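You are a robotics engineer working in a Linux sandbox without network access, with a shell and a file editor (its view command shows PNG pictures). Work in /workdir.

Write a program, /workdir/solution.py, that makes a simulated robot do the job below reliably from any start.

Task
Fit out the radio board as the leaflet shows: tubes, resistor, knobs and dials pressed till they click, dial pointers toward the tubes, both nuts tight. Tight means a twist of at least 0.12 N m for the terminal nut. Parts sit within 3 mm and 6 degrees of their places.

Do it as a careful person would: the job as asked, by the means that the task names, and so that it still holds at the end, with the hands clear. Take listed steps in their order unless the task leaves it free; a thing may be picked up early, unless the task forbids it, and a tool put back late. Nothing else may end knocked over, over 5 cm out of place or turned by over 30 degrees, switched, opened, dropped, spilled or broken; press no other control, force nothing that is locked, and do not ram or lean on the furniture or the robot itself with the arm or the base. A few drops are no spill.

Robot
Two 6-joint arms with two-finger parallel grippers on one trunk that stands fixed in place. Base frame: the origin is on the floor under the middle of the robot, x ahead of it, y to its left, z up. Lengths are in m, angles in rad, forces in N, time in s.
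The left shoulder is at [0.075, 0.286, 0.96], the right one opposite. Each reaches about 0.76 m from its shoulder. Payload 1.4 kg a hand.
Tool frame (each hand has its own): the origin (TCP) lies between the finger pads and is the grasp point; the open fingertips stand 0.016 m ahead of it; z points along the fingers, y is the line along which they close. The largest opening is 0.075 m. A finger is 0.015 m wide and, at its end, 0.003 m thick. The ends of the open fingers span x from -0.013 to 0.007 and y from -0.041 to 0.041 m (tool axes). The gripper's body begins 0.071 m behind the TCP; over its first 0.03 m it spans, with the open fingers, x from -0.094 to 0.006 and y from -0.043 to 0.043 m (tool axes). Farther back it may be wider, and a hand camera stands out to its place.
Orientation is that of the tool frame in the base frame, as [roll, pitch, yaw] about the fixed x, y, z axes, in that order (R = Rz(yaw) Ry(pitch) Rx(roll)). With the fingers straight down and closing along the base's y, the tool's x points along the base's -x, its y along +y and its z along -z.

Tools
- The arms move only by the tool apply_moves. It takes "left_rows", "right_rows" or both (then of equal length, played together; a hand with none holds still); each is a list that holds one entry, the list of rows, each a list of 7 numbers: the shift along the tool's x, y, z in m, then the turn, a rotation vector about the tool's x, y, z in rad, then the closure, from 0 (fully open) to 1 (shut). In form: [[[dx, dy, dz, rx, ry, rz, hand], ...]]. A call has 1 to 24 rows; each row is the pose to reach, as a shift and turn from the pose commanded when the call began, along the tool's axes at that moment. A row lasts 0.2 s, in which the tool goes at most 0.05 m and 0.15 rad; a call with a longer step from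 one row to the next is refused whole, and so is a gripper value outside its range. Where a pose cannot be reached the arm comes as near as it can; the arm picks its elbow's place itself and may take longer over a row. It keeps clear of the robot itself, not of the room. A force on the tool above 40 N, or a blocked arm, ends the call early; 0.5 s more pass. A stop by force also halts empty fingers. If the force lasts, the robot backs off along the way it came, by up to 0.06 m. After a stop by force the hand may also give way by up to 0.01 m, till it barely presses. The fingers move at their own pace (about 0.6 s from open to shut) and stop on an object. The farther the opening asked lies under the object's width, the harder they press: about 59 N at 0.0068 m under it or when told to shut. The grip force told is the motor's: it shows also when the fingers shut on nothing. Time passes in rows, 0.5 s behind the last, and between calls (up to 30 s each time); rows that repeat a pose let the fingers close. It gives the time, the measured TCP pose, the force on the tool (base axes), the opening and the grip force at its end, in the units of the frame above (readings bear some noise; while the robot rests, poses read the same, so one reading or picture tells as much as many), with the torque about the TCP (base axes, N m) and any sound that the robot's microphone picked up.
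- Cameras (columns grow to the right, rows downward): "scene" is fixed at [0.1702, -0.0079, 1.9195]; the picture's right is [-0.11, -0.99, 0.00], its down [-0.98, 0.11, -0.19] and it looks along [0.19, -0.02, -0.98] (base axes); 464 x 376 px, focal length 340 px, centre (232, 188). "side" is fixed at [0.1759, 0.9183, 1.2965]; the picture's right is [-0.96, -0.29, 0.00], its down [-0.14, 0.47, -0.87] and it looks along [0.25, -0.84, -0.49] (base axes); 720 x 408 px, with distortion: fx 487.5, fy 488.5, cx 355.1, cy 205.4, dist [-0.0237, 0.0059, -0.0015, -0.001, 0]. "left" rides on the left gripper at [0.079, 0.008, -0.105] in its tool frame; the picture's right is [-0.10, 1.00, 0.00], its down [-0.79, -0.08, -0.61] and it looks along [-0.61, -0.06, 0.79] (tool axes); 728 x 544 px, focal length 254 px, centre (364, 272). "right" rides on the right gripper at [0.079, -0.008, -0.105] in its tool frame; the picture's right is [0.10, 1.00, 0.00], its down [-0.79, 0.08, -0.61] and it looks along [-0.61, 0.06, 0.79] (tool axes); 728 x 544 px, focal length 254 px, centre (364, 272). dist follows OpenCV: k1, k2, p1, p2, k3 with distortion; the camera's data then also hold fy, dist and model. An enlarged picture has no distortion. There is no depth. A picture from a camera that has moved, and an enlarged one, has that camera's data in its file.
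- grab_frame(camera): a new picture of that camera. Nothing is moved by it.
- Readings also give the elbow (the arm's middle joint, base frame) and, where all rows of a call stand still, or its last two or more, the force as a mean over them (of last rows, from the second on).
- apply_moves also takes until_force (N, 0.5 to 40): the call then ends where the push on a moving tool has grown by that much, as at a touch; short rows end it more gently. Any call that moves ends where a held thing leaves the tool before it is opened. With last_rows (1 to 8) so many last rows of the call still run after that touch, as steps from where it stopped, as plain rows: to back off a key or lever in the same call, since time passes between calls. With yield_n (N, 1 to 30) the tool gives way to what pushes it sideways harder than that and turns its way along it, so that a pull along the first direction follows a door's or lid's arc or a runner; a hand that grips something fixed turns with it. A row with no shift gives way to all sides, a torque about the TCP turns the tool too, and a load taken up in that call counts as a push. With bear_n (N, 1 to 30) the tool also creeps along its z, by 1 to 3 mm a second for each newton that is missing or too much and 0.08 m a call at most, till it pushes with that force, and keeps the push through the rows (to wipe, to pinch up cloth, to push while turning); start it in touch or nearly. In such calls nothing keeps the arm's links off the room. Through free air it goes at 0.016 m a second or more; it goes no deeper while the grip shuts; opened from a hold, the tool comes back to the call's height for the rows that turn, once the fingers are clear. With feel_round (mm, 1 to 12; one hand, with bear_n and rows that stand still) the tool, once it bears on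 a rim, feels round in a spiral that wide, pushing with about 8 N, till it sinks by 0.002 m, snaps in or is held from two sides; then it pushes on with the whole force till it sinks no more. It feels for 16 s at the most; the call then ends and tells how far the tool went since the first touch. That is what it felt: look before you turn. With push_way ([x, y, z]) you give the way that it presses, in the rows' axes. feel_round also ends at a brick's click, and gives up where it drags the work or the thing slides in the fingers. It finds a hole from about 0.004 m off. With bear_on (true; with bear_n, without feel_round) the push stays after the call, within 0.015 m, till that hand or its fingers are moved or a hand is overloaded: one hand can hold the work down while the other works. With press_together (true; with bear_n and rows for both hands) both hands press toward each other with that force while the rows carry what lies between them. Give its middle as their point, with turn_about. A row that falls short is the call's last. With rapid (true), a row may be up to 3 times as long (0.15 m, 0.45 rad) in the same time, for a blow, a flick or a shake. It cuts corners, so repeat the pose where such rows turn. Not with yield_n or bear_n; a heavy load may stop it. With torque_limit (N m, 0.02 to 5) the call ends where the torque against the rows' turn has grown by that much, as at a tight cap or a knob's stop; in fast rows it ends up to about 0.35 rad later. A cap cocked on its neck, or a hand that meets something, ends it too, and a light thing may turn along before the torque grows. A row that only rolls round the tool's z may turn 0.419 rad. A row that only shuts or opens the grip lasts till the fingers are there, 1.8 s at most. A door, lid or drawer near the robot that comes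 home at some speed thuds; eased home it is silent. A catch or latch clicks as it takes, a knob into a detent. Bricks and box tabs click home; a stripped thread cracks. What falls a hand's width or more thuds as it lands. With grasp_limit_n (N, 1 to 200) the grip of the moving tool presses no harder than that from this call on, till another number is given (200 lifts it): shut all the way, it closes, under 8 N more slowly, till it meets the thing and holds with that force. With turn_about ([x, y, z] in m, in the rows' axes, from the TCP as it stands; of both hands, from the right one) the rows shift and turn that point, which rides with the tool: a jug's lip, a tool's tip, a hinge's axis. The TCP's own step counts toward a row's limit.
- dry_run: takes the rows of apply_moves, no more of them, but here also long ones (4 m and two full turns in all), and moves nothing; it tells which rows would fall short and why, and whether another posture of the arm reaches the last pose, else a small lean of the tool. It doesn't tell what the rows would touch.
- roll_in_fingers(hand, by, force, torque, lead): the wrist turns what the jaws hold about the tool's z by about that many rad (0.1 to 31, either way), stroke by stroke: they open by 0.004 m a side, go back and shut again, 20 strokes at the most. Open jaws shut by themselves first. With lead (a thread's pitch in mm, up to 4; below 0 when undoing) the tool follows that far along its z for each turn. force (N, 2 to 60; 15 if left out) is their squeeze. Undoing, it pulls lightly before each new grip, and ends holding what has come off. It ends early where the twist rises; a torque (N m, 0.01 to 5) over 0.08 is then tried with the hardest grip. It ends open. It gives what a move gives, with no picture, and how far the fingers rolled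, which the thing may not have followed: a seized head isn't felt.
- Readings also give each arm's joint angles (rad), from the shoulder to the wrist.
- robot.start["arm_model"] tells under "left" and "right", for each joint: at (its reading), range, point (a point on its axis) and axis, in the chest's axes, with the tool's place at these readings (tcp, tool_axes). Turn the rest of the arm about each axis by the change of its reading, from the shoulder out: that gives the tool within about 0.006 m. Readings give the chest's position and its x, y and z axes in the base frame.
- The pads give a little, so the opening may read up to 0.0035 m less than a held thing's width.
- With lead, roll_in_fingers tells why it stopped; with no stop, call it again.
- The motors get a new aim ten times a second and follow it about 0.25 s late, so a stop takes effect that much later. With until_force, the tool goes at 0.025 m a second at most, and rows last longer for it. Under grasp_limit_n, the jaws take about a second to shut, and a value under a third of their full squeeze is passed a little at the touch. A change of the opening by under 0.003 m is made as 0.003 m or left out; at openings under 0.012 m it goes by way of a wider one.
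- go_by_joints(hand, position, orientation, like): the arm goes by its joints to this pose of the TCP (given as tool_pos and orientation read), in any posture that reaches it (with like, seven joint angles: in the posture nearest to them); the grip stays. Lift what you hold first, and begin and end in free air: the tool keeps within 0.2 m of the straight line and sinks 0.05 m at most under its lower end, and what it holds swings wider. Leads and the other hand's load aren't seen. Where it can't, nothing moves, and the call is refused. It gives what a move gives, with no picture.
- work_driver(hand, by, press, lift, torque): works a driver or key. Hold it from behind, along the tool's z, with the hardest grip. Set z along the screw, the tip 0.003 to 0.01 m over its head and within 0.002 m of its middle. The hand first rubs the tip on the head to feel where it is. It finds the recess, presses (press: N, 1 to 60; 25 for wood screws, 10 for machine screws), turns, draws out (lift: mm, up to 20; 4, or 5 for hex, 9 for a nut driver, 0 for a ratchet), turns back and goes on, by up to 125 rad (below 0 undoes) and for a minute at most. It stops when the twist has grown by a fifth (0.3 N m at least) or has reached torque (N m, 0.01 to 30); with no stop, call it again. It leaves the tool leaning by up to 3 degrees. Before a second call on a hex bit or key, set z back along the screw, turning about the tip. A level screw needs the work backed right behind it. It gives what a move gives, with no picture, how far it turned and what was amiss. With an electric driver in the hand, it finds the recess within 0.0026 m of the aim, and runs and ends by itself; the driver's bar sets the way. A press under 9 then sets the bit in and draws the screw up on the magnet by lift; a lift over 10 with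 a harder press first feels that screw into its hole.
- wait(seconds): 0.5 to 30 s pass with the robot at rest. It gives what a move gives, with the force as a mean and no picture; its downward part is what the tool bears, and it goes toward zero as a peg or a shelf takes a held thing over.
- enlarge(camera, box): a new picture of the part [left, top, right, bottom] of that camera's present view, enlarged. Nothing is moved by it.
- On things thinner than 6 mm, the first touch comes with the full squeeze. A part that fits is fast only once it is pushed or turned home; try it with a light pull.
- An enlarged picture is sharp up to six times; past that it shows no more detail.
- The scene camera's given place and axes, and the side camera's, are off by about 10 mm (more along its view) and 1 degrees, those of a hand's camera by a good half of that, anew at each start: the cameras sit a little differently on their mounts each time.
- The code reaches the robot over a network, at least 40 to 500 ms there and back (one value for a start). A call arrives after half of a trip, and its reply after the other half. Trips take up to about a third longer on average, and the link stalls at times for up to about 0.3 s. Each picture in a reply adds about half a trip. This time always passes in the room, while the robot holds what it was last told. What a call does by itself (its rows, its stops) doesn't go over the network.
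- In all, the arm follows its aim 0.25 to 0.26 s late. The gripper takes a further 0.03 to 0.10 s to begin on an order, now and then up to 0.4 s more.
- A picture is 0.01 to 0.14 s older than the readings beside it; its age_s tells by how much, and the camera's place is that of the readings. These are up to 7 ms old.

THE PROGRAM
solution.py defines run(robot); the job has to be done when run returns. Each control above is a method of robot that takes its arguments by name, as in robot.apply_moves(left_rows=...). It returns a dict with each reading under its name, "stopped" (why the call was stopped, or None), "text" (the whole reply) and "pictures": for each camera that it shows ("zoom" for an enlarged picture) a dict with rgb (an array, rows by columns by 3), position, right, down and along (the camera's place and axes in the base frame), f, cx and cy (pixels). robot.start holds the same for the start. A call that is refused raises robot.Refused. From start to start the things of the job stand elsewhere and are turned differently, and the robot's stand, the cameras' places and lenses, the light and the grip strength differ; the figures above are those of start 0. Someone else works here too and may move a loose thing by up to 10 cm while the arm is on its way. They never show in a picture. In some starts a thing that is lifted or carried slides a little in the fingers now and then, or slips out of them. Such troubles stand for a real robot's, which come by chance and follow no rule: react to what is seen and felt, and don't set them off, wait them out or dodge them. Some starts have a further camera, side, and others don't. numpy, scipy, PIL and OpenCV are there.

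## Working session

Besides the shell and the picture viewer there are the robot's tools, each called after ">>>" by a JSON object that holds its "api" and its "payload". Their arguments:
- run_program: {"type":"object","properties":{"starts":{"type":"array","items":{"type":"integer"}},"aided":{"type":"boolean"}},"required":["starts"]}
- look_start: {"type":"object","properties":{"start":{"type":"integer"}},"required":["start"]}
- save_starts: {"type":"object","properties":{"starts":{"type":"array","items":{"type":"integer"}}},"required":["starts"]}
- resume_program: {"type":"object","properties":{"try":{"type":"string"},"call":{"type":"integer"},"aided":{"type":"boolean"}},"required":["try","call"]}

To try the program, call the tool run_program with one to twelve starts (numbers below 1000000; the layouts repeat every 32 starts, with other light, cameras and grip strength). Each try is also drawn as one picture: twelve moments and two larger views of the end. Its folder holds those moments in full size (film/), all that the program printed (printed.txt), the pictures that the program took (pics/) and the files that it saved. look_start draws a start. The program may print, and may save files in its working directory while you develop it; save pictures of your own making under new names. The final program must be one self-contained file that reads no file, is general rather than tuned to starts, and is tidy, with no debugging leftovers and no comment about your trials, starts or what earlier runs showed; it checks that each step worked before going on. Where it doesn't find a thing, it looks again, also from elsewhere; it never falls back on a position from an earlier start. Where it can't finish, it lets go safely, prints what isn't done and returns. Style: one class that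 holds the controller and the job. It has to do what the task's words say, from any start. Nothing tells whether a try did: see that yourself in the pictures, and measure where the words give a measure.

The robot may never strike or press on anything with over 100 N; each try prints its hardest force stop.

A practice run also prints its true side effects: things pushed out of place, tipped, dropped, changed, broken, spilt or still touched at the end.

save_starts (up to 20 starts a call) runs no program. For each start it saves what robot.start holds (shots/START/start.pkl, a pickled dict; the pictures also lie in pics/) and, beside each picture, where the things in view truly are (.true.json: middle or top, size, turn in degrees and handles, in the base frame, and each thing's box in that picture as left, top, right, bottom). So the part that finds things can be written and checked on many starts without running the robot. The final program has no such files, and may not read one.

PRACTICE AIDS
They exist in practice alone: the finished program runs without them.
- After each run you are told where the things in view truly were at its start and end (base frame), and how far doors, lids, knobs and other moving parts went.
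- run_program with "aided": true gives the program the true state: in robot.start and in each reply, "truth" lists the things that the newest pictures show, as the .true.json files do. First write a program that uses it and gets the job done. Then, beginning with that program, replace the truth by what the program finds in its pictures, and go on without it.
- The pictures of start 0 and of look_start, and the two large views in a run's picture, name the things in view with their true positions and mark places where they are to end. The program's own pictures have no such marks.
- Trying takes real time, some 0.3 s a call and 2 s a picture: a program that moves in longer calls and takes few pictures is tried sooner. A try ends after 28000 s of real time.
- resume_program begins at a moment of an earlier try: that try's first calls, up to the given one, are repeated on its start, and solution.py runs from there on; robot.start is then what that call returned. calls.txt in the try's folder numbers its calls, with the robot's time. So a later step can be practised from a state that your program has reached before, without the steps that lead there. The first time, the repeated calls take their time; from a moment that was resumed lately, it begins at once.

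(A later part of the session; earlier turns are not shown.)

```bash
cd /workdir && cat src/g_job.py src/d_plan.py
```

```text
    # The job

    def withdraw(self, hand):
        """Draw a hand out of whatever it was at. What may be fast on the board is let go, never lifted."""
        arm = self.arms[hand]
        if arm.held and arm.held.seated:
            self.let_go(hand, self.tool(hand) @ invert(arm.grasp))
        if self.has_slipped(hand):
            arm.held.last_seen, arm.held = middle_of(arm.held.kind, self.tool(hand) @ invert(arm.grasp)), None
        if self.clearances(hand, arm.target, self.obstacles(hand)).min() < 8 * MM:
            if not arm.held and self.reply[hand + "_gripper_force"] > 3 and self.reply[hand + "_width"] > 3 * MM:
                self.grip(hand, min(self.reply[hand + "_width"] + 2 * GAP, OPENING))
            up = np.array([1.0] if arm.held else [0, 0.5, 1])[:, None]
            reach = np.linspace(0.25, 1, 4) * LIFT
            ways = shift(z=up * reach) @ self.aimed(hand) @ shift(z=(up - 1) * reach)
            room = np.minimum(self.clearances(hand, self.solve(hand, ways), self.obstacles(hand)).min(-1), 4 * MM)
            with suppress(Failed):
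                self.glide(hand, ways[np.nan_to_num(room, nan=-1).sum(1).argmax(), -1])

    def recover(self):
        """After a mishap: draw the hands back, find the board if it is lost and put down what is still held."""
        for hand in SIDE:
            self.withdraw(hand)
        if self.board_lost:
            hand = "right" if self.arms["left"].held else "left"
            for each in (OTHER[hand], hand):
                self.park(each)
            try:
                self.overlook_board(hand)
            finally:
                self.play(hand, [PARKED])
        for hand, arm in self.arms.items():
            if arm.held:
                self.set_down(hand)
        for hand in SIDE:
            self.park(hand)

    def inspect(self):
        """Look whether the coils and cans, which nothing holds down, are still in their places."""
        standing = [part for part in self.parts if part.pose is not None and (part.kind.extras or part.kind.name == "can")]
        for part in standing:
            covered = any(other.kind.height > part.kind.height and length((other.pose - part.pose)[:2, 3]) < 0.03
                          for other in standing)
            errors = (self.see_seated(part)[0] for _ in range(2))
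            if part.seated and not covered and all(error is None or length(error[:3, 3]) > 6 * MM for error in errors):
                print(f"{part.kind.name}: it has left its place")
                part.pose, part.seated, part.done = None, False, False

    def account_for(self, part, anew):
        """After a mishap with a part, find out where it is, if asked without trusting its known pose."""
        off_place = np.inf if part.last_seen is None else length((part.last_seen - (self.board @ part.place.seat)[:3, 3])[:2])
        if off_place < 0.03 and not part.seated and not part.place.snaps:
            self.check_place(part)
        self.inspect()
        if not part.seated:
            part.pose = None if anew else part.pose
            self.watch_table(part)

    def persist(self, step, part):
        """Repeat a step until it tells that it is done or one trouble keeps coming back; tells whether it got there."""
        troubles, troubled = [], False
        for _ in range(16):
            try:
                if troubled:
                    self.recover()
                    self.account_for(part, anew=troubles.count(troubles[-1]) > 1)
                    troubled = False
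                if step(part):
                    return True
            except self.mishaps as trouble:
                print(f"{part.kind.name}: {trouble}")
                troubles, troubled = troubles + [str(trouble)], True
                if troubles.count(troubles[-1]) > 4:
                    break
        return False

    def fetch(self, part, stopovers=None):
        """Pick a part up, drawing it out first if need be; gives the hand and the stopovers, if it needs one."""
        for _ in range(5):
            self.locate(part)
            plan = self.plan_pick(part, stopovers)
            if plan:
                hand, grasp, stopovers = plan
                note('grasp', hand, describe(part.pose @ grasp))
                self.pick(hand, part, grasp)
                return hand, stopovers
            plan = self.plan_drag(part)
            if plan:
                self.drag(part, *plan)
            elif stopovers:
                break
            else:
                self.make_room(part)
        raise Failed("no grasp reaches it")

    def move_aside(self, part, reserved):
        """Put a part on the open table, clear of these obstacles."""
        self.reserved = reserved
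        stopovers, self.reserved = self.stopovers(part), []
        self.set_down(*self.fetch(part, stopovers))

    def make_room(self, part):
        """Move aside the loose part that stands in the way of reaching this one."""
        middle = middle_of(part.kind, part.pose)
        loose = sorted(((length(middle_of(other.kind, other.pose) - middle), other, other.pose) for other in self.parts
                        if other is not part and other.pose is not None and not other.seated), key=first_of)
        hindrance = None
        for distance, other, _ in loose:
            if distance < 0.2 and not hindrance:
                other.pose = None
                hindrance = other if self.plan_pick(part) or self.plan_drag(part) else None
        for _, other, pose in loose:
            other.pose = pose
        if not hindrance:
            raise Failed("it is out of reach")
        self.move_aside(hindrance, [block(shift(*middle), 0, 0, -0.1, 0.1, 0.16)])
        self.scene = self.overview()

    def keep_reachable(self, part):
        """Move a part to the open table if those fitted before it would shut it in."""
        before = self.parts[:[other is part for other in self.parts].index(True)]
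        if part.pose is None or not before or length((invert(self.board) @ part.pose)[:2, 3] / (0.36, 0.27)) > 1:
            return True
        poses = [other.pose for other in before]
        for other in before:
            other.pose = self.board @ other.place.seat
        shut_in = all(self.holds(hand, part, part.pose)[1].min(initial=np.inf) > 4.5 for hand in SIDE)
        reserved = [item for other in before for item in blocks_of(other.kind, other.pose)]
        for other, pose in zip(before, poses):
            other.pose = pose
        if shut_in:
            note('shut in', part.kind.name)
            self.move_aside(part, reserved)
        return True

    def fit(self, part):
        """Take a part to its place, or to a stopover if no single grasp does; tells whether its turn is over."""
        if part is not self.pending()[0]:
            return True
        if not part.seated:
            hand, stopovers = self.fetch(part)
            if part.kind.extras:
                self.see_pins(hand)
            seat = (self.board @ part.place.seat)[None]
            pose = None if stopovers else self.destination(hand, seat, fitting=True)
            if pose is None:
                self.set_down(hand, stopovers)
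                return False
            note('insert', describe(pose @ self.arms[hand].grasp))
            self.insert(hand, part, pose)
        elif part.place.snaps:
            self.press_again(part)
        if part.kind.name == "nut":
            self.tighten(part)
        part.done = True
        return True

    def pending(self):
        return [part for part in self.parts if not part.done]

    def review(self):
        """Check the table between two parts, and the board when all are fitted."""
        if self.pending():
            self.watch_table()
        else:
            self.inspect()
        return True

    def build(self):
        try:
            self.take_stock()
            for part in self.parts:
                if not self.persist(self.keep_reachable, part):
                    self.recover()
            for _ in range(2 * len(self.parts)):
                with suppress(*self.mishaps):
                    self.review()
                note('==', len(self.parts) - len(self.pending()), [part.kind.name for part in self.pending()[:1]], 't', self.reply['time_s'])
                if not self.pending() or not self.persist(self.fit, self.pending()[0]):
                    break
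        except self.mishaps as trouble:
            print(f"Cannot go on: {trouble}")
        self.finish()
        missing = [part.kind.name for part in self.pending()]
        print("Not done: " + ", ".join(missing) if missing else "The radio is fitted out.")

    def finish(self):
        """Let go of everything and draw both arms back."""
        for _ in range(3):
            try:
                return self.recover()
            except self.mishaps as trouble:
                print(f"Drawing back: {trouble}")


def run(robot):
    RadioBuilder(robot).build()

    # Keeping clear

    def things(self, without=None):
        """Obstacles on and around the table."""
        blocks = TRUNK + self.walls + self.racks + self.reserved
        blocks += [place_block(self.board, item) for item in BOARD_BLOCKS if self.board_history]
        return blocks + [item for part in self.parts if part is not without and part.pose is not None
                         for item in blocks_of(part.kind, part.pose)]

    def obstacles(self, hand, without=None):
        """Everything that this arm must not touch; the other one is parked whenever it moves."""
        centres, _ = self.balls(OTHER[hand], PARKED, OPENING)
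        return self.things(without) + [block(shift(*centre), 0, 0, -0.065, 0.065, 0.09)
                                       for centre in centres[[0, 52, 58, 59, 63]]]

    def balls(self, hand, angles, width, load=None):
        """Centres and radii of balls that cover the arm from the forearm on, and what it carries."""
        errors = self.arms[hand].errors
        frames = chain(angles + errors[:6] + errors[6:12] * weight_torques(angles))
        foot = foot_pose(hand, errors)
        groups = [(frames[-1], hand_balls(width))] + [(frames[k], balls) for k, balls in LINK_BALLS.items()]
        groups += [] if load is None else [(frames[-1], load)]
        return (np.concatenate([carry(foot @ frame, balls[:, :3]) for frame, balls in groups], -2),
                np.concatenate([balls[:, 3] for _, balls in groups]))

    def clearances(self, hand, angles, obstacles):
        """Room around each ball of the arm and of the part that it holds."""
        arm = self.arms[hand]
        width, load = arm.width, None
        if arm.held:
            width, balls = jaws(arm.held.kind, 0), arm.held.kind.balls
            load = np.c_[carry(invert(arm.grasp), balls[:, :3]), balls[:, 3]]
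        centres, radii = self.balls(hand, angles, width, load)
        return distance_to(obstacles, centres) - radii

    def park(self, hand):
        if abs(self.arms[hand].target - PARKED).max() > 0.05:
            self.travel(hand, PARKED)

    def wander(self, hand, angles):
        """Postures near the given ones, mostly with the tool higher or drawn back."""
        draw, count = self.random.uniform, len(angles)
        spread = draw(0.01, 0.12, count)
        shake = self.random.normal(size=(count, 6)) * spread[:, None]
        moved = self.solve(hand, shift(z=draw(0, 0.06 + spread)) @ self.tool(hand, angles) @ shift(z=-draw(0, spread))
                           @ to_pose(shake * (0.5, 0.5, 0.5, 2, 2, 2)))
        bent = np.clip(angles + shake * (2, 1, 2, 4, 4, 4) - np.outer(spread, (0, 3, 0, 0, 0, 0)), LOWEST, HIGHEST)
        return np.where(np.isnan(moved).any(1, keepdims=True), bent, moved)

    def travel(self, hand, goal):
        """Move to these motor angles by a short way that keeps clear of everything; ways are grown from both ends."""
        if np.isnan(goal).any():
            raise Failed("the goal is out of reach")
        self.park(OTHER[hand])
        ends, obstacles = np.array([self.arms[hand].target, goal]), self.obstacles(hand)
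        room = self.clearances(hand, ends, obstacles)

        def is_clear(starts, stops):
            angles = np.linspace(starts, stops, 17, axis=1)[:, 1:]
            away = abs(angles[:, :, None] - ends).max(-1)[..., None]
            needed = np.minimum((room - 2 * MM + 0.03 * away).min(2), 22 * MM)
            return (self.clearances(hand, angles, obstacles) > needed).all((1, 2))

        trees = [[end[None]] for end in ends]
        for attempt in range(16):
            tips = [np.array([way[-1] for way in tree]) for tree in trees]
            spent = [np.array([length(np.diff(way, axis=0)).sum() + 0.2 * len(way) for way in tree]) for tree in trees]
            totals = spent[0][:, None] + spent[1] + length(tips[0][:, None] - tips[1])
            pairs = np.argsort((totals * self.random.random(totals.shape) ** (attempt / 5) ** 2).ravel())[:120]
            out, back = np.unravel_index(pairs[np.argsort(totals.flat[pairs])], totals.shape)
            for k in np.flatnonzero(is_clear(tips[0][out], tips[1][back]))[:1]:
                return self.play(hand, np.vstack([trees[0][out[k]][1:], trees[1][back[k]][::-1]]))
            for tree, tip in zip(trees, tips):
                parents = self.random.integers(len(tree), size=40)
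                grown = self.wander(hand, tip[parents])
                tree += [np.vstack([tree[parents[k]], grown[k]]) for k in np.flatnonzero(is_clear(tip[parents], grown))]
        raise Failed("there is no free way")

    def vantage(self, hand, point, cost, distance):
        """Motor angles from which the camera sees the point well; cost rates the way from point to camera."""
        draw, count = self.random.uniform, 6000
        tools = pointing(outward(hand, *point[:2]) + draw(-1.6, 1.6, count), draw(-0.3, 1.1, count),
                         1.5 * draw(-1, 1, count) ** 3)
        ray = unit(np.c_[draw(-0.5, 0.5, count), draw(-0.75, -0.15, count), np.ones(count)])
        seen = carry(MOUNT[hand], ray * draw(*distance, count)[:, None])
        tools[:, :3, 3] = point - (tools[:, :3, :3] @ seen[..., None])[..., 0]
        angles, eyes = self.solve(hand, tools), (tools @ MOUNT[hand])[:, :3, 3]
        costs = cost(eyes - point) + 0.1 * length(angles - self.arms[hand].target)
        order = np.argsort(costs)[:np.isfinite(costs).sum()]
        obstacles = self.obstacles(hand)
        for first in range(0, len(order), 200):
            batch = order[first:first + 200]
            sight = point + unit(eyes[batch] - point)[:, None] * np.linspace(0.055, distance[0], 8)[:, None]
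            free = ((self.clearances(hand, angles[batch], obstacles).min(1) > 25 * MM)
                    & (distance_to(obstacles, sight).min(1) > 8 * MM))
            if free.any():
                return costs[batch[free][0]], angles[batch[free][0]], hand
        return np.inf, None, hand

    # Choosing grasps

    def rate_poses(self, hand, tools, obstacles, width, care=1.0):
        """Cost of having the tool at these poses: small where there is room and the joints are free."""
        angles, costs = self.solve(hand, tools), np.full(len(tools), np.inf)
        reached = ~np.isnan(angles).any(1)
        if reached.any():
            centres, radii = self.balls(hand, angles[reached], width)
            needed = 0.4 * MM + 0.05 * length(centres - tools[reached, None, :3, 3])
            spare = (distance_to(obstacles, centres) - radii - needed) / (2 * MM + needed)
            slack = np.minimum(angles - LOWEST, HIGHEST - angles)[reached]
            crowding = np.sqrt(np.exp(-2 * np.maximum(spare, -1)).sum(1))
            strain = 2 * np.exp(-slack / 0.1).sum(1) + (np.maximum(0.85 - angles[reached, 2], 0) / 0.17) ** 2
            costs[reached] = np.where(spare.min(1) > care - 1, crowding + strain, np.inf)
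        return costs

    def rate_grasps(self, hand, part, poses, grasps, fitting):
        """Cost of taking the part from these poses or leaving it there, or else of fitting it there."""
        tools, kind_of_part = poses @ grasps, part.kind
        costs = np.where(tools[:, 2, 2] < -0.25, 0.0, np.inf)
        others, care = self.obstacles(hand, without=part), 0.5 if self.arms[hand].held else 1.0
        stages = ((tools, GAP, 1.0), (tools @ shift(z=-BACK_OFF), GAP, 0.2), (tools @ shift(z=-BACK_OFF / 2), GAP, 0.2),
                  (shift(z=part.place.headroom if fitting else LIFT) @ tools, 0, 0.2))
        for stage, gap, weight in stages:
            alive = np.isfinite(costs)
            costs[alive] += weight * self.rate_poses(hand, stage[alive], others, jaws(kind_of_part, gap), care)
        alive = np.isfinite(costs)
        tools, held = tools[alive], invert(grasps[alive])
        # The hand's camera has to see the part, past other things and not from its end.
        eye, spine = MOUNT[hand][:3, 3], carry(held, np.outer((0.2, 0.5, 0.8), (0, 0, kind_of_part.height)))
        sight = (spine[:, :, None] + np.linspace(0.25, 0.85, 5)[:, None] * (eye - spine[:, :, None])).reshape(-1, 15, 3)
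        hidden = (distance_to(others, carry(tools, sight)) < 4 * MM).reshape(-1, 3, 5).any(2).mean(1)
        facing = (unit(eye - held[:, :3, 3]) * held[:, :3, 2]).sum(1)
        costs[alive] += 9 * hidden ** 2 + np.interp(facing, (0.9, 0.97), (0, 80 * kind_of_part.height if fitting else 1))
        if fitting and len(kind_of_part.marks):
            costs[alive] += np.interp(facing, (0.37, 0.5), (1.2, 0))
        if fitting and part.place.snaps:
            # Pressing aims the soft arm well past the seat, and that aim has to be clear of the trunk.
            room = gap_to(TRUNK, carry(tools, HAND_BALLS[:, :3])) - HAND_BALLS[:, 3]
            costs[alive] += np.maximum(25 * MM - room.min(1), 0) / (4 * MM)
        return costs

    def holds(self, hand, part, pose, fitting=False):
        """Grasps that this hand can take on the part at the pose, with their costs."""
        values, found = self.random.random((30000, 5)), []
        for _ in range(3):
            grasps, contact = to_grasps(part.kind, values)
            wanted = min(13 * MM, 0.9 * np.ptp(part.kind.grip[1:]))
            costs = np.where(contact > 0.3 * wanted, 2.5 * np.maximum(1 - contact / wanted, 0), np.inf)
            alive = np.flatnonzero(np.isfinite(costs) & ((pose @ grasps)[:, 2, 2] < -0.25))
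            alive = alive[~np.isnan(self.solve(hand, pose @ grasps[alive])).any(1)][:2500]
            balls = hand_balls(jaws(part.kind, GAP))
            own = distance_to(blocks_of(part.kind, shift(z=2)), carry(shift(z=2) @ grasps[alive], balls[:, :3]))
            alive = alive[(own - balls[:, 3]).min(1) > 1.5 * MM]
            costs = costs[alive] + self.rate_grasps(hand, part, pose, grasps[alive], fitting)
            good = np.isfinite(costs)
            found.append((grasps[alive][good], costs[good]))
            if good.sum() > 500 or not len(alive):
                break
            values = self.random.choice(values[alive][good | ~good.any()], 6000) + self.random.normal(size=(6000, 5)) * (
                0.15, 0.02, 0.015, 0.15, 0.15)
            values = np.where(np.arange(5) == 1, values % 1, np.clip(values, 0, 1))
        return tuple(np.concatenate(column) for column in zip(*found))

    def best_at(self, hand, part, holds, poses, count, fitting=False):
        """For each pose, the best of these holds there: its cost in all, the grasp and the part's turn."""
        grasps, costs = holds
        if not len(costs):
            return np.full(len(poses), np.inf), poses, poses
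        odds = np.exp(-(costs - costs.min()) / 1.5)
        chosen = self.random.choice(len(costs), len(poses) * count, p=odds / odds.sum())
        spins, period = self.random.uniform(0, 2 * np.pi, len(chosen)), part.kind.period
        spun = np.repeat(poses, count, 0) @ turn(Z, period * np.round(spins / period) if period else spins)
        totals = costs[chosen] + self.rate_grasps(hand, part, spun, grasps[chosen], fitting)
        best = totals.reshape(-1, count).argmin(1) + count * np.arange(len(poses))
        return totals[best], grasps[chosen][best], spun[best]

    def bare_places(self, part, tilt, count):
        """Up to so many places on the table, turned anyhow, that have room for the part at this tilt."""
        inner = cv2.erode(np.uint8(self.table), np.ones((41, 41))) > 0
        spots = self.random.choice(MAP[inner & (abs(MAP_Y) < 0.48) & (MAP_X < 0.62)], 40 * count)
        places = shift(*spots.T) @ turn(Z, self.random.uniform(0, 7, len(spots)))
        room = gap_to(self.things(part), carry(places @ laid(part.kind, tilt), part.kind.balls[:, :3])) - part.kind.balls[:, 3]
        return places[room.min(1) > 15 * MM][:count]

    def stopovers(self, part):
        """Poses in which the part can be left on the bare table, and the cost of going on from each to its seat.

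        Some are tipped, so that the part settles into a rest that the hand could not turn it to.
        """
        draw, kind_of_part, places, rests = self.random.uniform, part.kind, [], []
        for tilt, leeway in kind_of_part.tilts[kind_of_part.tilts[:, 0] < np.pi]:
            places += list(self.bare_places(part, tilt, 300 if tilt else 120))
            rests += [(tilt, leeway)] * (len(places) - len(rests))
        places, (tilts, leeways), spins = np.array(places), np.array(rests).T, turn(Z, draw(0, 7, len(places)))
        poses = places @ laid(kind_of_part, tilts) @ spins
        seat = self.board @ part.place.seat
        costs = [self.best_at(hand, part, self.holds(hand, part, seat, fitting=True), poses, 120)[0] for hand in SIDE]
        # Where a second stopover is needed, it helps to lie near a good one and much like it.
        costs, roll = np.min(costs, 0), np.arctan2(poses[:, 2, 1], poses[:, 2, 0])
        apart = 3 * length(poses[:, None, :3, 2] - poses[:, :3, 2]) + 10 * length(poses[:, None, :3, 3] - poses[:, :3, 3])
        if kind_of_part.period:
            apart += 10 * abs(wrap(roll[:, None] - roll, kind_of_part.period)) * np.outer(tilts > 0, tilts > 0)
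        costs = np.minimum(costs, 8 + (np.minimum(costs, 30) + apart).min(1))
        # A coil stands on its pins only just.
        costs += 8 * bool(kind_of_part.extras) * (tilts == 0)
        chosen, tips = np.tile(np.flatnonzero(leeways), 2), draw(0.3, 1, 2 * np.count_nonzero(leeways))
        tipped = places[chosen] @ laid(kind_of_part, tilts[chosen] + tips * leeways[chosen]) @ spins[chosen]
        return np.concatenate([poses, tipped]), np.r_[costs, costs[chosen] + 2 + 3 * tips ** 2]

    def plan_pick(self, part, stopovers=None):
        """A hand and grasp that take the part to its seat, or else to one of the stopovers given with them; or None."""
        holds = {hand: self.holds(hand, part, part.pose) for hand in SIDE}

        def best(poses, onward, count, fitting=False):
            options = []
            for hand in SIDE:
                costs, grasps, _ = self.best_at(hand, part, holds[hand], poses, count, fitting)
                options.append(((costs + onward).min(), hand, grasps[np.argmin(costs + onward)]))
            return min(options, key=first_of)

        direct = (np.inf,) if stopovers else best((self.board @ part.place.seat)[None], 0, 5000, fitting=True)
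        note('plan', {hand: (len(holds[hand][1]), holds[hand][1].min(initial=99)) for hand in SIDE}, 'direct', direct[:2])
        if direct[0] < 6:
            return *direct[1:], None
        stopovers = stopovers or self.stopovers(part)
        detour = best(*stopovers, 120)
        note('detour', detour[:2], stopovers[1].min())
        if np.isinf(min(direct[0], detour[0])):
            return None
        return (*direct[1:], None) if direct[0] < detour[0] + 2 else (*detour[1:], stopovers)

    def destination(self, hand, poses, onward=0, fitting=False):
        """The best of these poses for the part as it is held now, or None if there is no room for the hand."""
        arm = self.arms[hand]
        count = 8 if arm.held.kind.period else max(60, 1000 // len(poses))
        costs, _, spun = self.best_at(hand, arm.held, (arm.grasp[None], np.zeros(1)), poses, count, fitting)
        note('destination', (costs + onward).min())
        return spun[np.argmin(costs + onward)] if np.isfinite(costs).any() else None

    def best_drag(self, hand, part):
        """Cost, hand, its pose at the part's far edge (in the part's frame) and the way to draw the part."""
        draw, count, kind_of_part, middle = self.random.uniform, 6000, part.kind, middle_of(part.kind, part.pose)
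        headings = outward(hand, *middle[:2]) + 2.2 * draw(-1, 1, count) ** 3
        tools, facing = to_touches(kind_of_part, part.pose, headings, draw(0.5, 1.25, count),
                                   self.random.choice((-np.pi / 2, 0, np.pi / 2), count))
        tools = shift(*(-2 * MM * facing).T) @ tools
        ways = (turn(Z, headings + draw(-0.6, 0.6, count)) @ (-1, 0, 0, 0))[:, :3] * draw(0.025, 0.1, count)[:, None]
        # A steep side hooks the part well, but would tip a tall one.
        costs = (40 * length((middle + ways)[:, :2] - (0.42, 0.28 * SIDE[hand])) - 3 * (facing * unit(ways)).sum(1)
                 * (1 if middle[2] - TABLE < kind_of_part.radius * 1.2 else 0))
        things, obstacles = self.things(part), self.obstacles(hand, without=part)
        now = gap_to(things, carry(part.pose, kind_of_part.balls[:, :3])) - kind_of_part.balls[:, 3]
        for stage in [shift(*(share * ways).T) for share in (0, 0.3, 0.65, 1)]:
            alive = np.isfinite(costs)
            room = gap_to(things, carry(stage[alive] @ part.pose, kind_of_part.balls[:, :3])) - kind_of_part.balls[:, 3]
            costs[alive] += np.where(room.min(1) > min(now.min() - 1 * MM, 4 * MM), 0, np.inf)
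            costs[alive] += 0.4 * self.rate_poses(hand, stage[alive] @ tools[alive], obstacles, 0)
        for stage in (tools @ shift(z=-BACK_OFF), shift(*(ways + (0, 0, LIFT)).T) @ tools):
            alive = np.isfinite(costs)
            costs[alive] += 0.1 * self.rate_poses(hand, stage[alive], obstacles, 0)
        return costs.min(), hand, invert(part.pose) @ tools[costs.argmin()], ways[costs.argmin()]

    def plan_drag(self, part):
        """The best way to draw a part out, or None; where ways are scarce, more are tried."""
        for rounds in (1, 10):
            cost, *plan = min((self.best_drag(hand, part) for hand in [*SIDE] * rounds), key=first_of)
            note('drag', cost, plan[0], describe(part.pose @ plan[1]), plan[2] * 1e3)
            if np.isfinite(cost):
                return plan
        return None
```

```bash
cd /workdir && cat src/a_head.py src/c_control.py
```

```text
"""Fit out the breadboard radio in the order of its leaflet.

Both arms calibrate themselves on the board's markings, find the loose parts
with the hand cameras and fit them one by one under visual control.
Poses are 4x4 matrices in the base frame and may come in batches.
"""
from contextlib import suppress
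from types import SimpleNamespace

import cv2
import numpy as np
from scipy.optimize import least_squares
from scipy.spatial.transform import Rotation

MM = 1e-3
DEG = np.pi / 180
X, Y, Z = 0, 1, 2


def turn(axis, angle):
    """Pose turned about one coordinate axis."""
    angle = np.asarray(angle, float)
    pose = np.tile(np.eye(4), angle.shape + (1, 1))
    i, j = (axis + 1) % 3, (axis + 2) % 3
    pose[..., i, i] = pose[..., j, j] = np.cos(angle)
    pose[..., j, i] = np.sin(angle)
    pose[..., i, j] = -np.sin(angle)
    return pose


def shift(x=0.0, y=0.0, z=0.0):
    """Pose moved along the coordinate axes."""
    offset = np.stack(np.broadcast_arrays(x, y, z), -1)
    pose = np.tile(np.eye(4), offset.shape[:-1] + (1, 1))
    pose[..., :3, 3] = offset
    return pose


def invert(pose):
    inverse = np.array(pose)
    inverse[..., :3, :3] = np.swapaxes(pose[..., :3, :3], -1, -2)
    inverse[..., :3, 3:] = -inverse[..., :3, :3] @ pose[..., :3, 3:]
    return inverse


def to_pose(step):
    """Pose from a shift followed by a rotation vector."""
    step = np.asarray(step, float)
    pose = shift(step[..., 0], step[..., 1], step[..., 2])
    pose[..., :3, :3] = Rotation.from_rotvec(step[..., 3:]).as_matrix()
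    return pose


def to_step(pose):
    return np.concatenate([pose[..., :3, 3], Rotation.from_matrix(pose[..., :3, :3]).as_rotvec()], -1)


def carry(pose, points):
    """Points of a frame, seen from the frame that the pose is given in."""
    return points @ np.swapaxes(pose[..., :3, :3], -1, -2) + pose[..., None, :3, 3]


def length(vectors):
    return np.linalg.norm(vectors, axis=-1)


def unit(vectors):
    return vectors / (length(vectors)[..., None] + 1e-12)


def grid(*axes):
    """All combinations of the given values, as one flat array for each axis."""
    return [values.ravel() for values in np.meshgrid(*axes, indexing="ij")]


def wrap(angle, period=2 * np.pi):
    return (angle + period / 2) % period - period / 2


def first_of(entry):
    return entry[0]


def is_upright(pose):
    return pose[2, 2] > 0.7


def heading_of(pose):
    return np.arctan2(pose[1, 0], pose[0, 0])


def pointing(heading, lean, roll=0.0):
    """Tool orientation: fingers down, leaning toward a heading, camera behind them."""
    return turn(Z, heading) @ turn(Y, np.pi - np.asarray(lean)) @ turn(Z, roll)


# The robot. Each joint is given by its axis and its offset from the joint before.
SIDE = {"left": 1, "right": -1}
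OTHER = {"left": "right", "right": "left"}
JOINTS = ((Z, shift()), (Y, shift(0.02)), (Y, shift(z=0.264)),
          (Y, shift(-0.06, 0, 0.245)), (X, shift(z=0.074)), (Z, shift()))
FLANGE = shift(0.044, 0, 0.1663)
LOWEST = np.array([-2.5, -1.5, 0.36, -1.51, -1.51, -2.03])
HIGHEST = np.array([2.5, 2.0, 2.95, 1.51, 1.51, 2.03])
STIFFNESS = np.array([80.0, 80.0, 80.0, 10.0, 10.0, 10.0])
FRICTION_LAG = np.array([0.15, 0.4, 0.3, 0.25, 0.2, 0.2]) * DEG
JOINT_STEP = np.array([0.14, 0.14, 0.16, 0.25, 0.25, 0.3])
RUN_UP = np.array([0.7, 1.2, 1.0, 1.6, 1.6, 1.6]) * DEG
MASSES = ((1, 1.47, (0, 0, 0.132)), (2, 0.98, (-0.03, 0, 0.122)), (3, 0.47, (0, 0, 0.037)),
          (4, 0.4, (0, 0, 0.03)), (5, 0.7, (0.009, 0, 0.086)))
MOUNT = {"left": to_pose([0.0794, 0.0077, -0.1045, -0.4964, -0.5473, 1.6020]),
         "right": to_pose([0.0791, -0.0077, -0.1040, -0.5332, -0.4845, 1.4156])}
OPENING = 0.075
FINGERTIP = (0, 0, 11 * MM)
FREE = (0, 0, 0)
PARKED = np.array([0, -0.29, 2.0, 1.44, 0, 0])
# Spread of an arm's errors: joint offsets, sag, foot pose and camera mount.
ARM_SPREAD = np.r_[0.01, 0.02, 0.02, 0.05, 0.05, 0.05, 1e-6, 0.001, 0.002, 0.006, 0.015, 1e-6,
                   [0.004] * 3, 0.015, 0.02, 0.002, [0.005] * 3, [0.008] * 3]
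# Corners (x, z, thickness) of a finger and (x, y, z) of the gripper's body.
FINGER = np.array([(6, 16, 3), (-7, 16, 3), (6, -10, 8), (6, -45, 21), (6, -62, 21),
                   (-67, -36, 12), (-100, -52, 21), (-100, -62, 21)]) * MM
BODY = np.array(grid((-96, 7), (-46, 46), (-60, -90))).T * MM


def outward(hand, x, y):
    """Heading from an arm's foot to a place."""
    return np.arctan2(y - 0.3 * SIDE[hand], x - 0.06)


def chain(angles):
    """Frames of the six joints and of the tool, seen from the arm's foot."""
    frames = [np.eye(4)]
    for k, (axis, offset) in enumerate(JOINTS):
        frames.append(frames[-1] @ offset @ turn(axis, angles[..., k]))
    return frames[1:] + [frames[-1] @ FLANGE]


def solve_chain(pose):
    """Joint angles, elbow up, for a tool pose seen from the arm's foot; NaN out of reach."""
    wrist = pose @ invert(FLANGE)
    swing = np.arctan2(wrist[..., 1, 3], wrist[..., 0, 3])
    wrist = turn(Z, -swing) @ wrist
    pitch = np.arctan2(wrist[..., 0, 2], wrist[..., 2, 2]) % (2 * np.pi)
    out = wrist[..., 0, 3] - 0.02 - 0.074 * np.sin(pitch)
    up = wrist[..., 2, 3] - 0.074 * np.cos(pitch)
    upper, fore = 0.264, np.hypot(0.06, 0.245)
    cosine = (out ** 2 + up ** 2 - upper ** 2 - fore ** 2) / (2 * upper * fore)
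    bend = np.where(abs(cosine) < 1, np.arccos(np.clip(cosine, -1, 1)), np.nan)
    shoulder = np.arctan2(out, up) - np.arctan2(fore * np.sin(bend), upper + fore * cosine)
    elbow = bend + np.arctan2(0.06, 0.245)
    return np.stack([swing, shoulder, elbow, pitch - shoulder - elbow, -np.arcsin(np.clip(wrist[..., 1, 2], -1, 1)),
                     np.arctan2(wrist[..., 1, 0], wrist[..., 1, 1])], -1)


def joint_torques(frames, point, force, joints=6):
    """Torques that a force at a point puts on the first joints."""
    torques = np.zeros(point.shape[:-1] + (6,))
    for k in range(joints):
        moment = np.cross(point - frames[k][..., :3, 3], force)
        torques[..., k] = (moment * frames[k][..., :3, JOINTS[k][0]]).sum(-1)
    return torques


def weight_torques(angles):
    frames = chain(angles)
    return sum(joint_torques(frames, (frames[k] @ np.r_[centre, 1])[..., :3], (0, 0, -9.81 * mass), k + 1)
               for k, mass, centre in MASSES)


def finger_corners(width):
    """Corners of both fingers in the tool frame."""
    x, z, thickness = np.vstack([FINGER, FINGER * (1, 1, 0)]).T
    return [np.c_[x, side * (width / 2 + thickness), z] for side in (-1, 1)]


class Failed(Exception):
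    """A step did not work out."""


class Stopped(Failed):
    """The robot ended a move early."""


class RadioBuilder:
    """Controller of both arms and the job they do."""

    def __init__(self, robot):
        self.robot = robot
        self.reply = robot.start
        self.random = np.random.default_rng(0)
        # A search that comes up empty or a fit that has no solution raises ValueError.
        self.mishaps = Failed, robot.Refused, ValueError
        self.arms = {hand: SimpleNamespace(
            errors=NO_ERRORS, target=self.angles(hand), aim=None, sense=np.zeros(6), told_offsets=[],
            force=FREE, width=OPENING, held=None, grasp=None, first_grasp=None) for hand in SIDE}
        self.sounds = []
        self.sightings = []
        self.board_history = []
        self.parts = [SimpleNamespace(kind=spot.kind, place=spot, pose=None, last_seen=None, seated=False, done=False)
                      for spot in PLACES]
        self.walls, self.racks, self.reserved = [], [], []
        self.table = self.doubt = self.scene = self.scene_pose = self.arrivals = None
        self.board_lost = True

    # Kinematics

    @property
    def board(self):
        x, y, yaw = self.board_history[-1]
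        return shift(x, y, TABLE + BOARD_TOP) @ turn(Z, yaw)

    def angles(self, hand):
        q, mirror = self.reply[hand + "_joint angles"], -SIDE[hand]
        return np.array([mirror * q[0], q[1], q[3], q[4], mirror * (q[5] - np.pi / 2), mirror * q[6]])

    def tool(self, hand, angles=None):
        return tool_pose(hand, self.angles(hand) if angles is None else angles, self.arms[hand].errors)

    def solve(self, hand, pose):
        """Motor angles that truly bring the tool to the pose; NaN where it is out of reach."""
        errors = self.arms[hand].errors
        angles = solve_chain(invert(foot_pose(hand, errors)) @ pose) - errors[:6]
        angles = angles - errors[6:12] * weight_torques(angles)
        return np.where(((angles > LOWEST) & (angles < HIGHEST)).all(-1)[..., None], angles, np.nan)

    # Motion

    def reset_aim(self, hand):
        """Give the arm a known command again; rows are relative to it. Failing that, it is where it stands."""
        arm = self.arms[hand]
        pose = tool_pose(hand, arm.target, NO_ERRORS)
        with suppress(self.robot.Refused):
            self.reply = self.robot.go_by_joints(hand=hand, position=pose[:3, 3].tolist(),
                                                 orientation=Rotation.from_matrix(pose[:3, :3]).as_euler("xyz").tolist())
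        arm.aim, arm.sense = arm.target, np.zeros(6)

    def send(self, hand, aims):
        """Command these motor angles one after the other, in rows that the robot takes."""
        arm = self.arms[hand]
        rows = [arm.aim]
        for aim in aims:
            poses = chain(np.linspace(rows[-1], aim, 11))[-1]
            steps = 10 * to_step(invert(poses[:-1]) @ poses[1:])
            sweep = max(length(steps[:, :3]).max() / 0.048, length(steps[:, 3:]).max() / 0.145,
                        abs((aim - rows[-1]) / JOINT_STEP).max())
            share = np.linspace(0, 1, 2 + (sweep > 1) * int(1.35 * sweep))[1:, None]
            rows += list(rows[-1] + (aim - rows[-1]) * (share + share ** 2 * (3 - 2 * share) * 2) / 3)
        for first in range(1, len(rows), 24):
            steps = to_step(invert(chain(arm.aim)[-1]) @ chain(np.array(rows[first:first + 24]))[-1])
            closure = np.full(len(steps), np.clip(1 - arm.width / OPENING, 0, 1))
            self.reply = self.robot.apply_moves(**{hand + "_rows": [np.c_[steps, closure].tolist()]})
            arm.aim = rows[first + len(steps) - 1]
            self.sounds.append(self.reply.get("heard"))
            if self.reply["stopped"] or "out of reach" in self.reply["text"]:
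                arm.aim, arm.target, arm.force = None, self.angles(hand), FREE
                raise Stopped(self.reply["stopped"] or "the arm falls short")

    def play(self, hand, path, force=FREE):
        """Follow motor angles, leading each joint by its friction and by what it gives under a growing push."""
        arm, aims = self.arms[hand], []
        if arm.aim is None:
            self.reset_aim(hand)
        point = np.r_[middle_of(arm.held.kind, invert(arm.grasp)) if arm.held else FINGERTIP, 1]
        for target, push in zip(path, np.linspace(arm.force, force, len(path) + 1)[1:]):
            arm.sense = np.clip(arm.sense + (target - arm.target) / (0.1 * DEG), -1, 1)
            arm.target, frames = target, chain(target)
            give = joint_torques(frames, (frames[-1] @ point)[:3], push) / STIFFNESS
            aims.append(target + FRICTION_LAG * arm.sense + give)
        arm.force = force
        self.send(hand, aims)

    def ease_in(self, hand, pose, onward):
        """Creep up to a pose as if on the way onward, so that friction holds each joint back alike every time."""
        arm = self.arms[hand]
        angles, farther = self.line(hand, pose, pose)[-1], self.line(hand, pose, onward)[-1]
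        arm.target, arm.sense, arm.force = angles, np.where(farther - angles > -0.03 * DEG, 1.0, -1.0), FREE
        self.send(hand, [angles + arm.sense * (FRICTION_LAG - share * RUN_UP) for share in (1, 1, 0.6, 0.35, 0.18, 0.07, 0)])

    def line(self, hand, start, end, spacing=8 * MM):
        """Motor angles along a straight move of the tool; near full reach, where the joints race, in smaller steps."""
        step, ends = to_step(invert(start) @ end), self.solve(hand, np.array([start, end]))
        bend = np.nan_to_num(ends[1, 2] - ends[0, 2])
        count = int(max(length(step[:3]) / spacing, length(step[3:]) / 0.1, abs(bend) / (4 * spacing))) + 1
        path = self.solve(hand, start @ to_pose(np.linspace(0, 1, count + 1)[1:, None] * step))
        if np.isnan(path).any():
            raise Failed("the way leads out of reach")
        return path

    # Looking

    def camera(self, hand, angles=None):
        return self.tool(hand, angles) @ camera_mount(hand, self.arms[hand].errors)

    def look(self, hand, points=None, box=None):
        """A view from a hand's camera, enlarged to just hold the given points."""
        arm, lens = self.arms[hand], self.robot.start["pictures"][hand]
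        size = np.array(lens["rgb"].shape[1::-1])
        if points is not None:
            whole = SimpleNamespace(pose=self.camera(hand), focal=lens["f"], centre=np.array([lens["cx"], lens["cy"]]))
            pixels = np.clip(project(whole, points), 0, size)
            span = size * np.clip((np.ptp(pixels, axis=0) / size).max(), 1 / 6, 1)
            corner = np.clip((pixels.min(0) + pixels.max(0) - span) / 2, 0, size - span)
            box = np.r_[corner, corner + span]
        if box is None:
            picture = self.robot.grab_frame(camera=hand)["pictures"][hand]
        else:
            picture = self.robot.enlarge(camera=hand, box=np.round(box, 2).tolist())["pictures"]["zoom"]
        view = to_view(picture)
        # The told camera pose gives steadier motor angles than their readings, but for an offset.
        told = view.pose @ invert(MOUNT[hand])
        arm.told_offsets.append((told - tool_pose(hand, self.angles(hand), NO_ERRORS))[:3, 3])
        angles = solve_chain(invert(foot_pose(hand, NO_ERRORS)) @ shift(*-np.mean(arm.told_offsets[-20:], 0)) @ told)
        view.hand, view.angles = hand, self.angles(hand) if np.isnan(angles).any() else angles
        view.pose = self.camera(hand, view.angles)
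        return view

    def hide_hand(self, view):
        for corners in finger_corners(self.reply[view.hand + "_width"]) + [BODY]:
            hide(view, carry(self.tool(view.hand, view.angles), corners))
        return view

    # Calibration

    def move_board(self, pose):
        """Take the board to lie at this pose from now on, with the parts that sit on it."""
        seated = [(part, invert(self.board) @ part.pose) for part in self.parts if part.seated and part.pose is not None]
        self.board_history.append(np.r_[pose[:2, 3], heading_of(pose)])
        self.board_lost = False
        for part, seat in seated:
            part.pose = self.board @ seat

    def remember_board(self, view, fit):
        """Keep a sighting of the board, weighed by what its edges tell and by the joints' play."""
        nudged = self.camera(view.hand, view.angles + np.eye(6) * 0.08 * DEG)
        play = to_step(invert(fit.pose) @ view.pose @ invert(nudged) @ fit.pose)
        spread = (np.linalg.inv(fit.information + certainty(50, 50, 50, 20, 20, 20)) + play.T @ play
                  + np.linalg.inv(certainty(0.2, 0.2, 0.2, 0.04, 0.04, 0.04)))
        self.sightings.append((view.hand, view.angles, invert(fit.pose) @ view.pose,
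                               np.linalg.inv(np.linalg.cholesky(spread)), len(self.board_history) - 1))

    def calibrate(self):
        """Fit both arms' errors and the board's places to all sightings."""
        groups = {hand: [np.array(column) for column in zip(*[s[1:] for s in self.sightings if s[0] == hand])]
                  for hand in SIDE}

        def misfit(values):
            scaled, places = values[:48].reshape(2, 24), values[48:].reshape(-1, 3)
            boards = shift(places[:, 0], places[:, 1], TABLE + BOARD_TOP) @ turn(Z, places[:, 2])
            misses = [scaled.ravel()]
            for hand, errors in zip(SIDE, scaled * ARM_SPREAD):
                if groups[hand]:
                    angles, seen, weight, place = groups[hand]
                    cameras = tool_pose(hand, angles, errors) @ camera_mount(hand, errors)
                    misses.append((weight @ to_step(seen @ invert(cameras) @ boards[place])[..., None]).ravel())
            return np.concatenate(misses)

        guess = np.concatenate([arm.errors / ARM_SPREAD for arm in self.arms.values()] + self.board_history)
        values = least_squares(misfit, guess, loss="soft_l1", f_scale=2.5, x_scale="jac", ftol=1e-4).x
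        for arm, scaled in zip(self.arms.values(), values[:48].reshape(2, 24)):
            arm.errors = scaled * ARM_SPREAD
        self.board_history = list(values[48:].reshape(-1, 3))

    def sight_board(self, hand, points=None, box=None):
        """Look for the board and use what is seen for the calibration."""
        view = self.hide_hand(self.look(hand, points, box))
        fit = search_board(view, ([self.board] if self.board_history else []) + spot_board(view))
        note('sight', hand, fit and (fit.share, fit.count))
        if fit:
            if self.board_lost:
                self.move_board(fit.pose)
            self.remember_board(view, fit)
            self.calibrate()
        return fit

    def calibration_poses(self, hand, count):
        """Very different postures, high over the table, that all see the board."""
        draw, many = self.random.uniform, 4000
        x, y = self.board[0, 3] + draw(-0.2, 0.08, many), self.board[1, 3] + draw(-0.25, 0.25, many)
        tools = shift(x, y, draw(0.9, 0.99, many)) @ pointing(
            outward(hand, x, y) + draw(-1.2, 1.2, many), draw(-0.1, 0.9, many), draw(-1.8, 1.8, many))
        angles = self.solve(hand, tools)
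        marks = carry(invert(tools @ MOUNT[hand]) @ self.board, np.array([(u, v, 10) for _, u, v in FIXTURES]) * MM)
        across, down = abs(marks[..., 0] / marks[..., 2]), marks[..., 1] / marks[..., 2]
        seen = (across < 1.3) & (down > -1) & (down < np.minimum(0.35, 2 * across - 0.2)) & (length(marks) < 0.33)
        high = carry(tools, hand_balls(0)[:, :3])[..., 2].min(1) > 0.875
        angles = angles[((seen & (marks[..., 2] > 0)).mean(1) > 0.7) & high & (x > 0.27) & (x < 0.55)
                        & (abs(y) < 0.26) & (angles[:, 2] > 0.6) & ~np.isnan(angles).any(1)]
        chosen = [self.arms[hand].target]
        for limit in [1.0] + [np.inf] * (count - 1):
            novelty = length((angles[:, None] - np.array(chosen)) * (2, 1.5, 1, 1, 1, 0.7)).min(1)
            chosen.append(angles[np.argmax(novelty * (novelty < limit))])
        return chosen[1:]

    def overlook_board(self, hand):
        """Look for the board from high above until it shows."""
        for outlook in BOARD_OUTLOOKS:
            self.play(hand, [self.solve(hand, outlook_pose(hand, *outlook))])
            if self.sight_board(hand, box=(80, 0, 648, 424)):
                return
        raise Failed("the board is not to be seen")

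    def calibrate_arm(self, hand):
        self.overlook_board(hand)
        for angles in self.calibration_poses(hand, 6):
            self.play(hand, [angles])
            self.sight_board(hand, carry(self.board, np.array(grid((-0.17, 0.17), (-0.09, 0.09), (0,))).T))
        self.play(hand, [PARKED])
```

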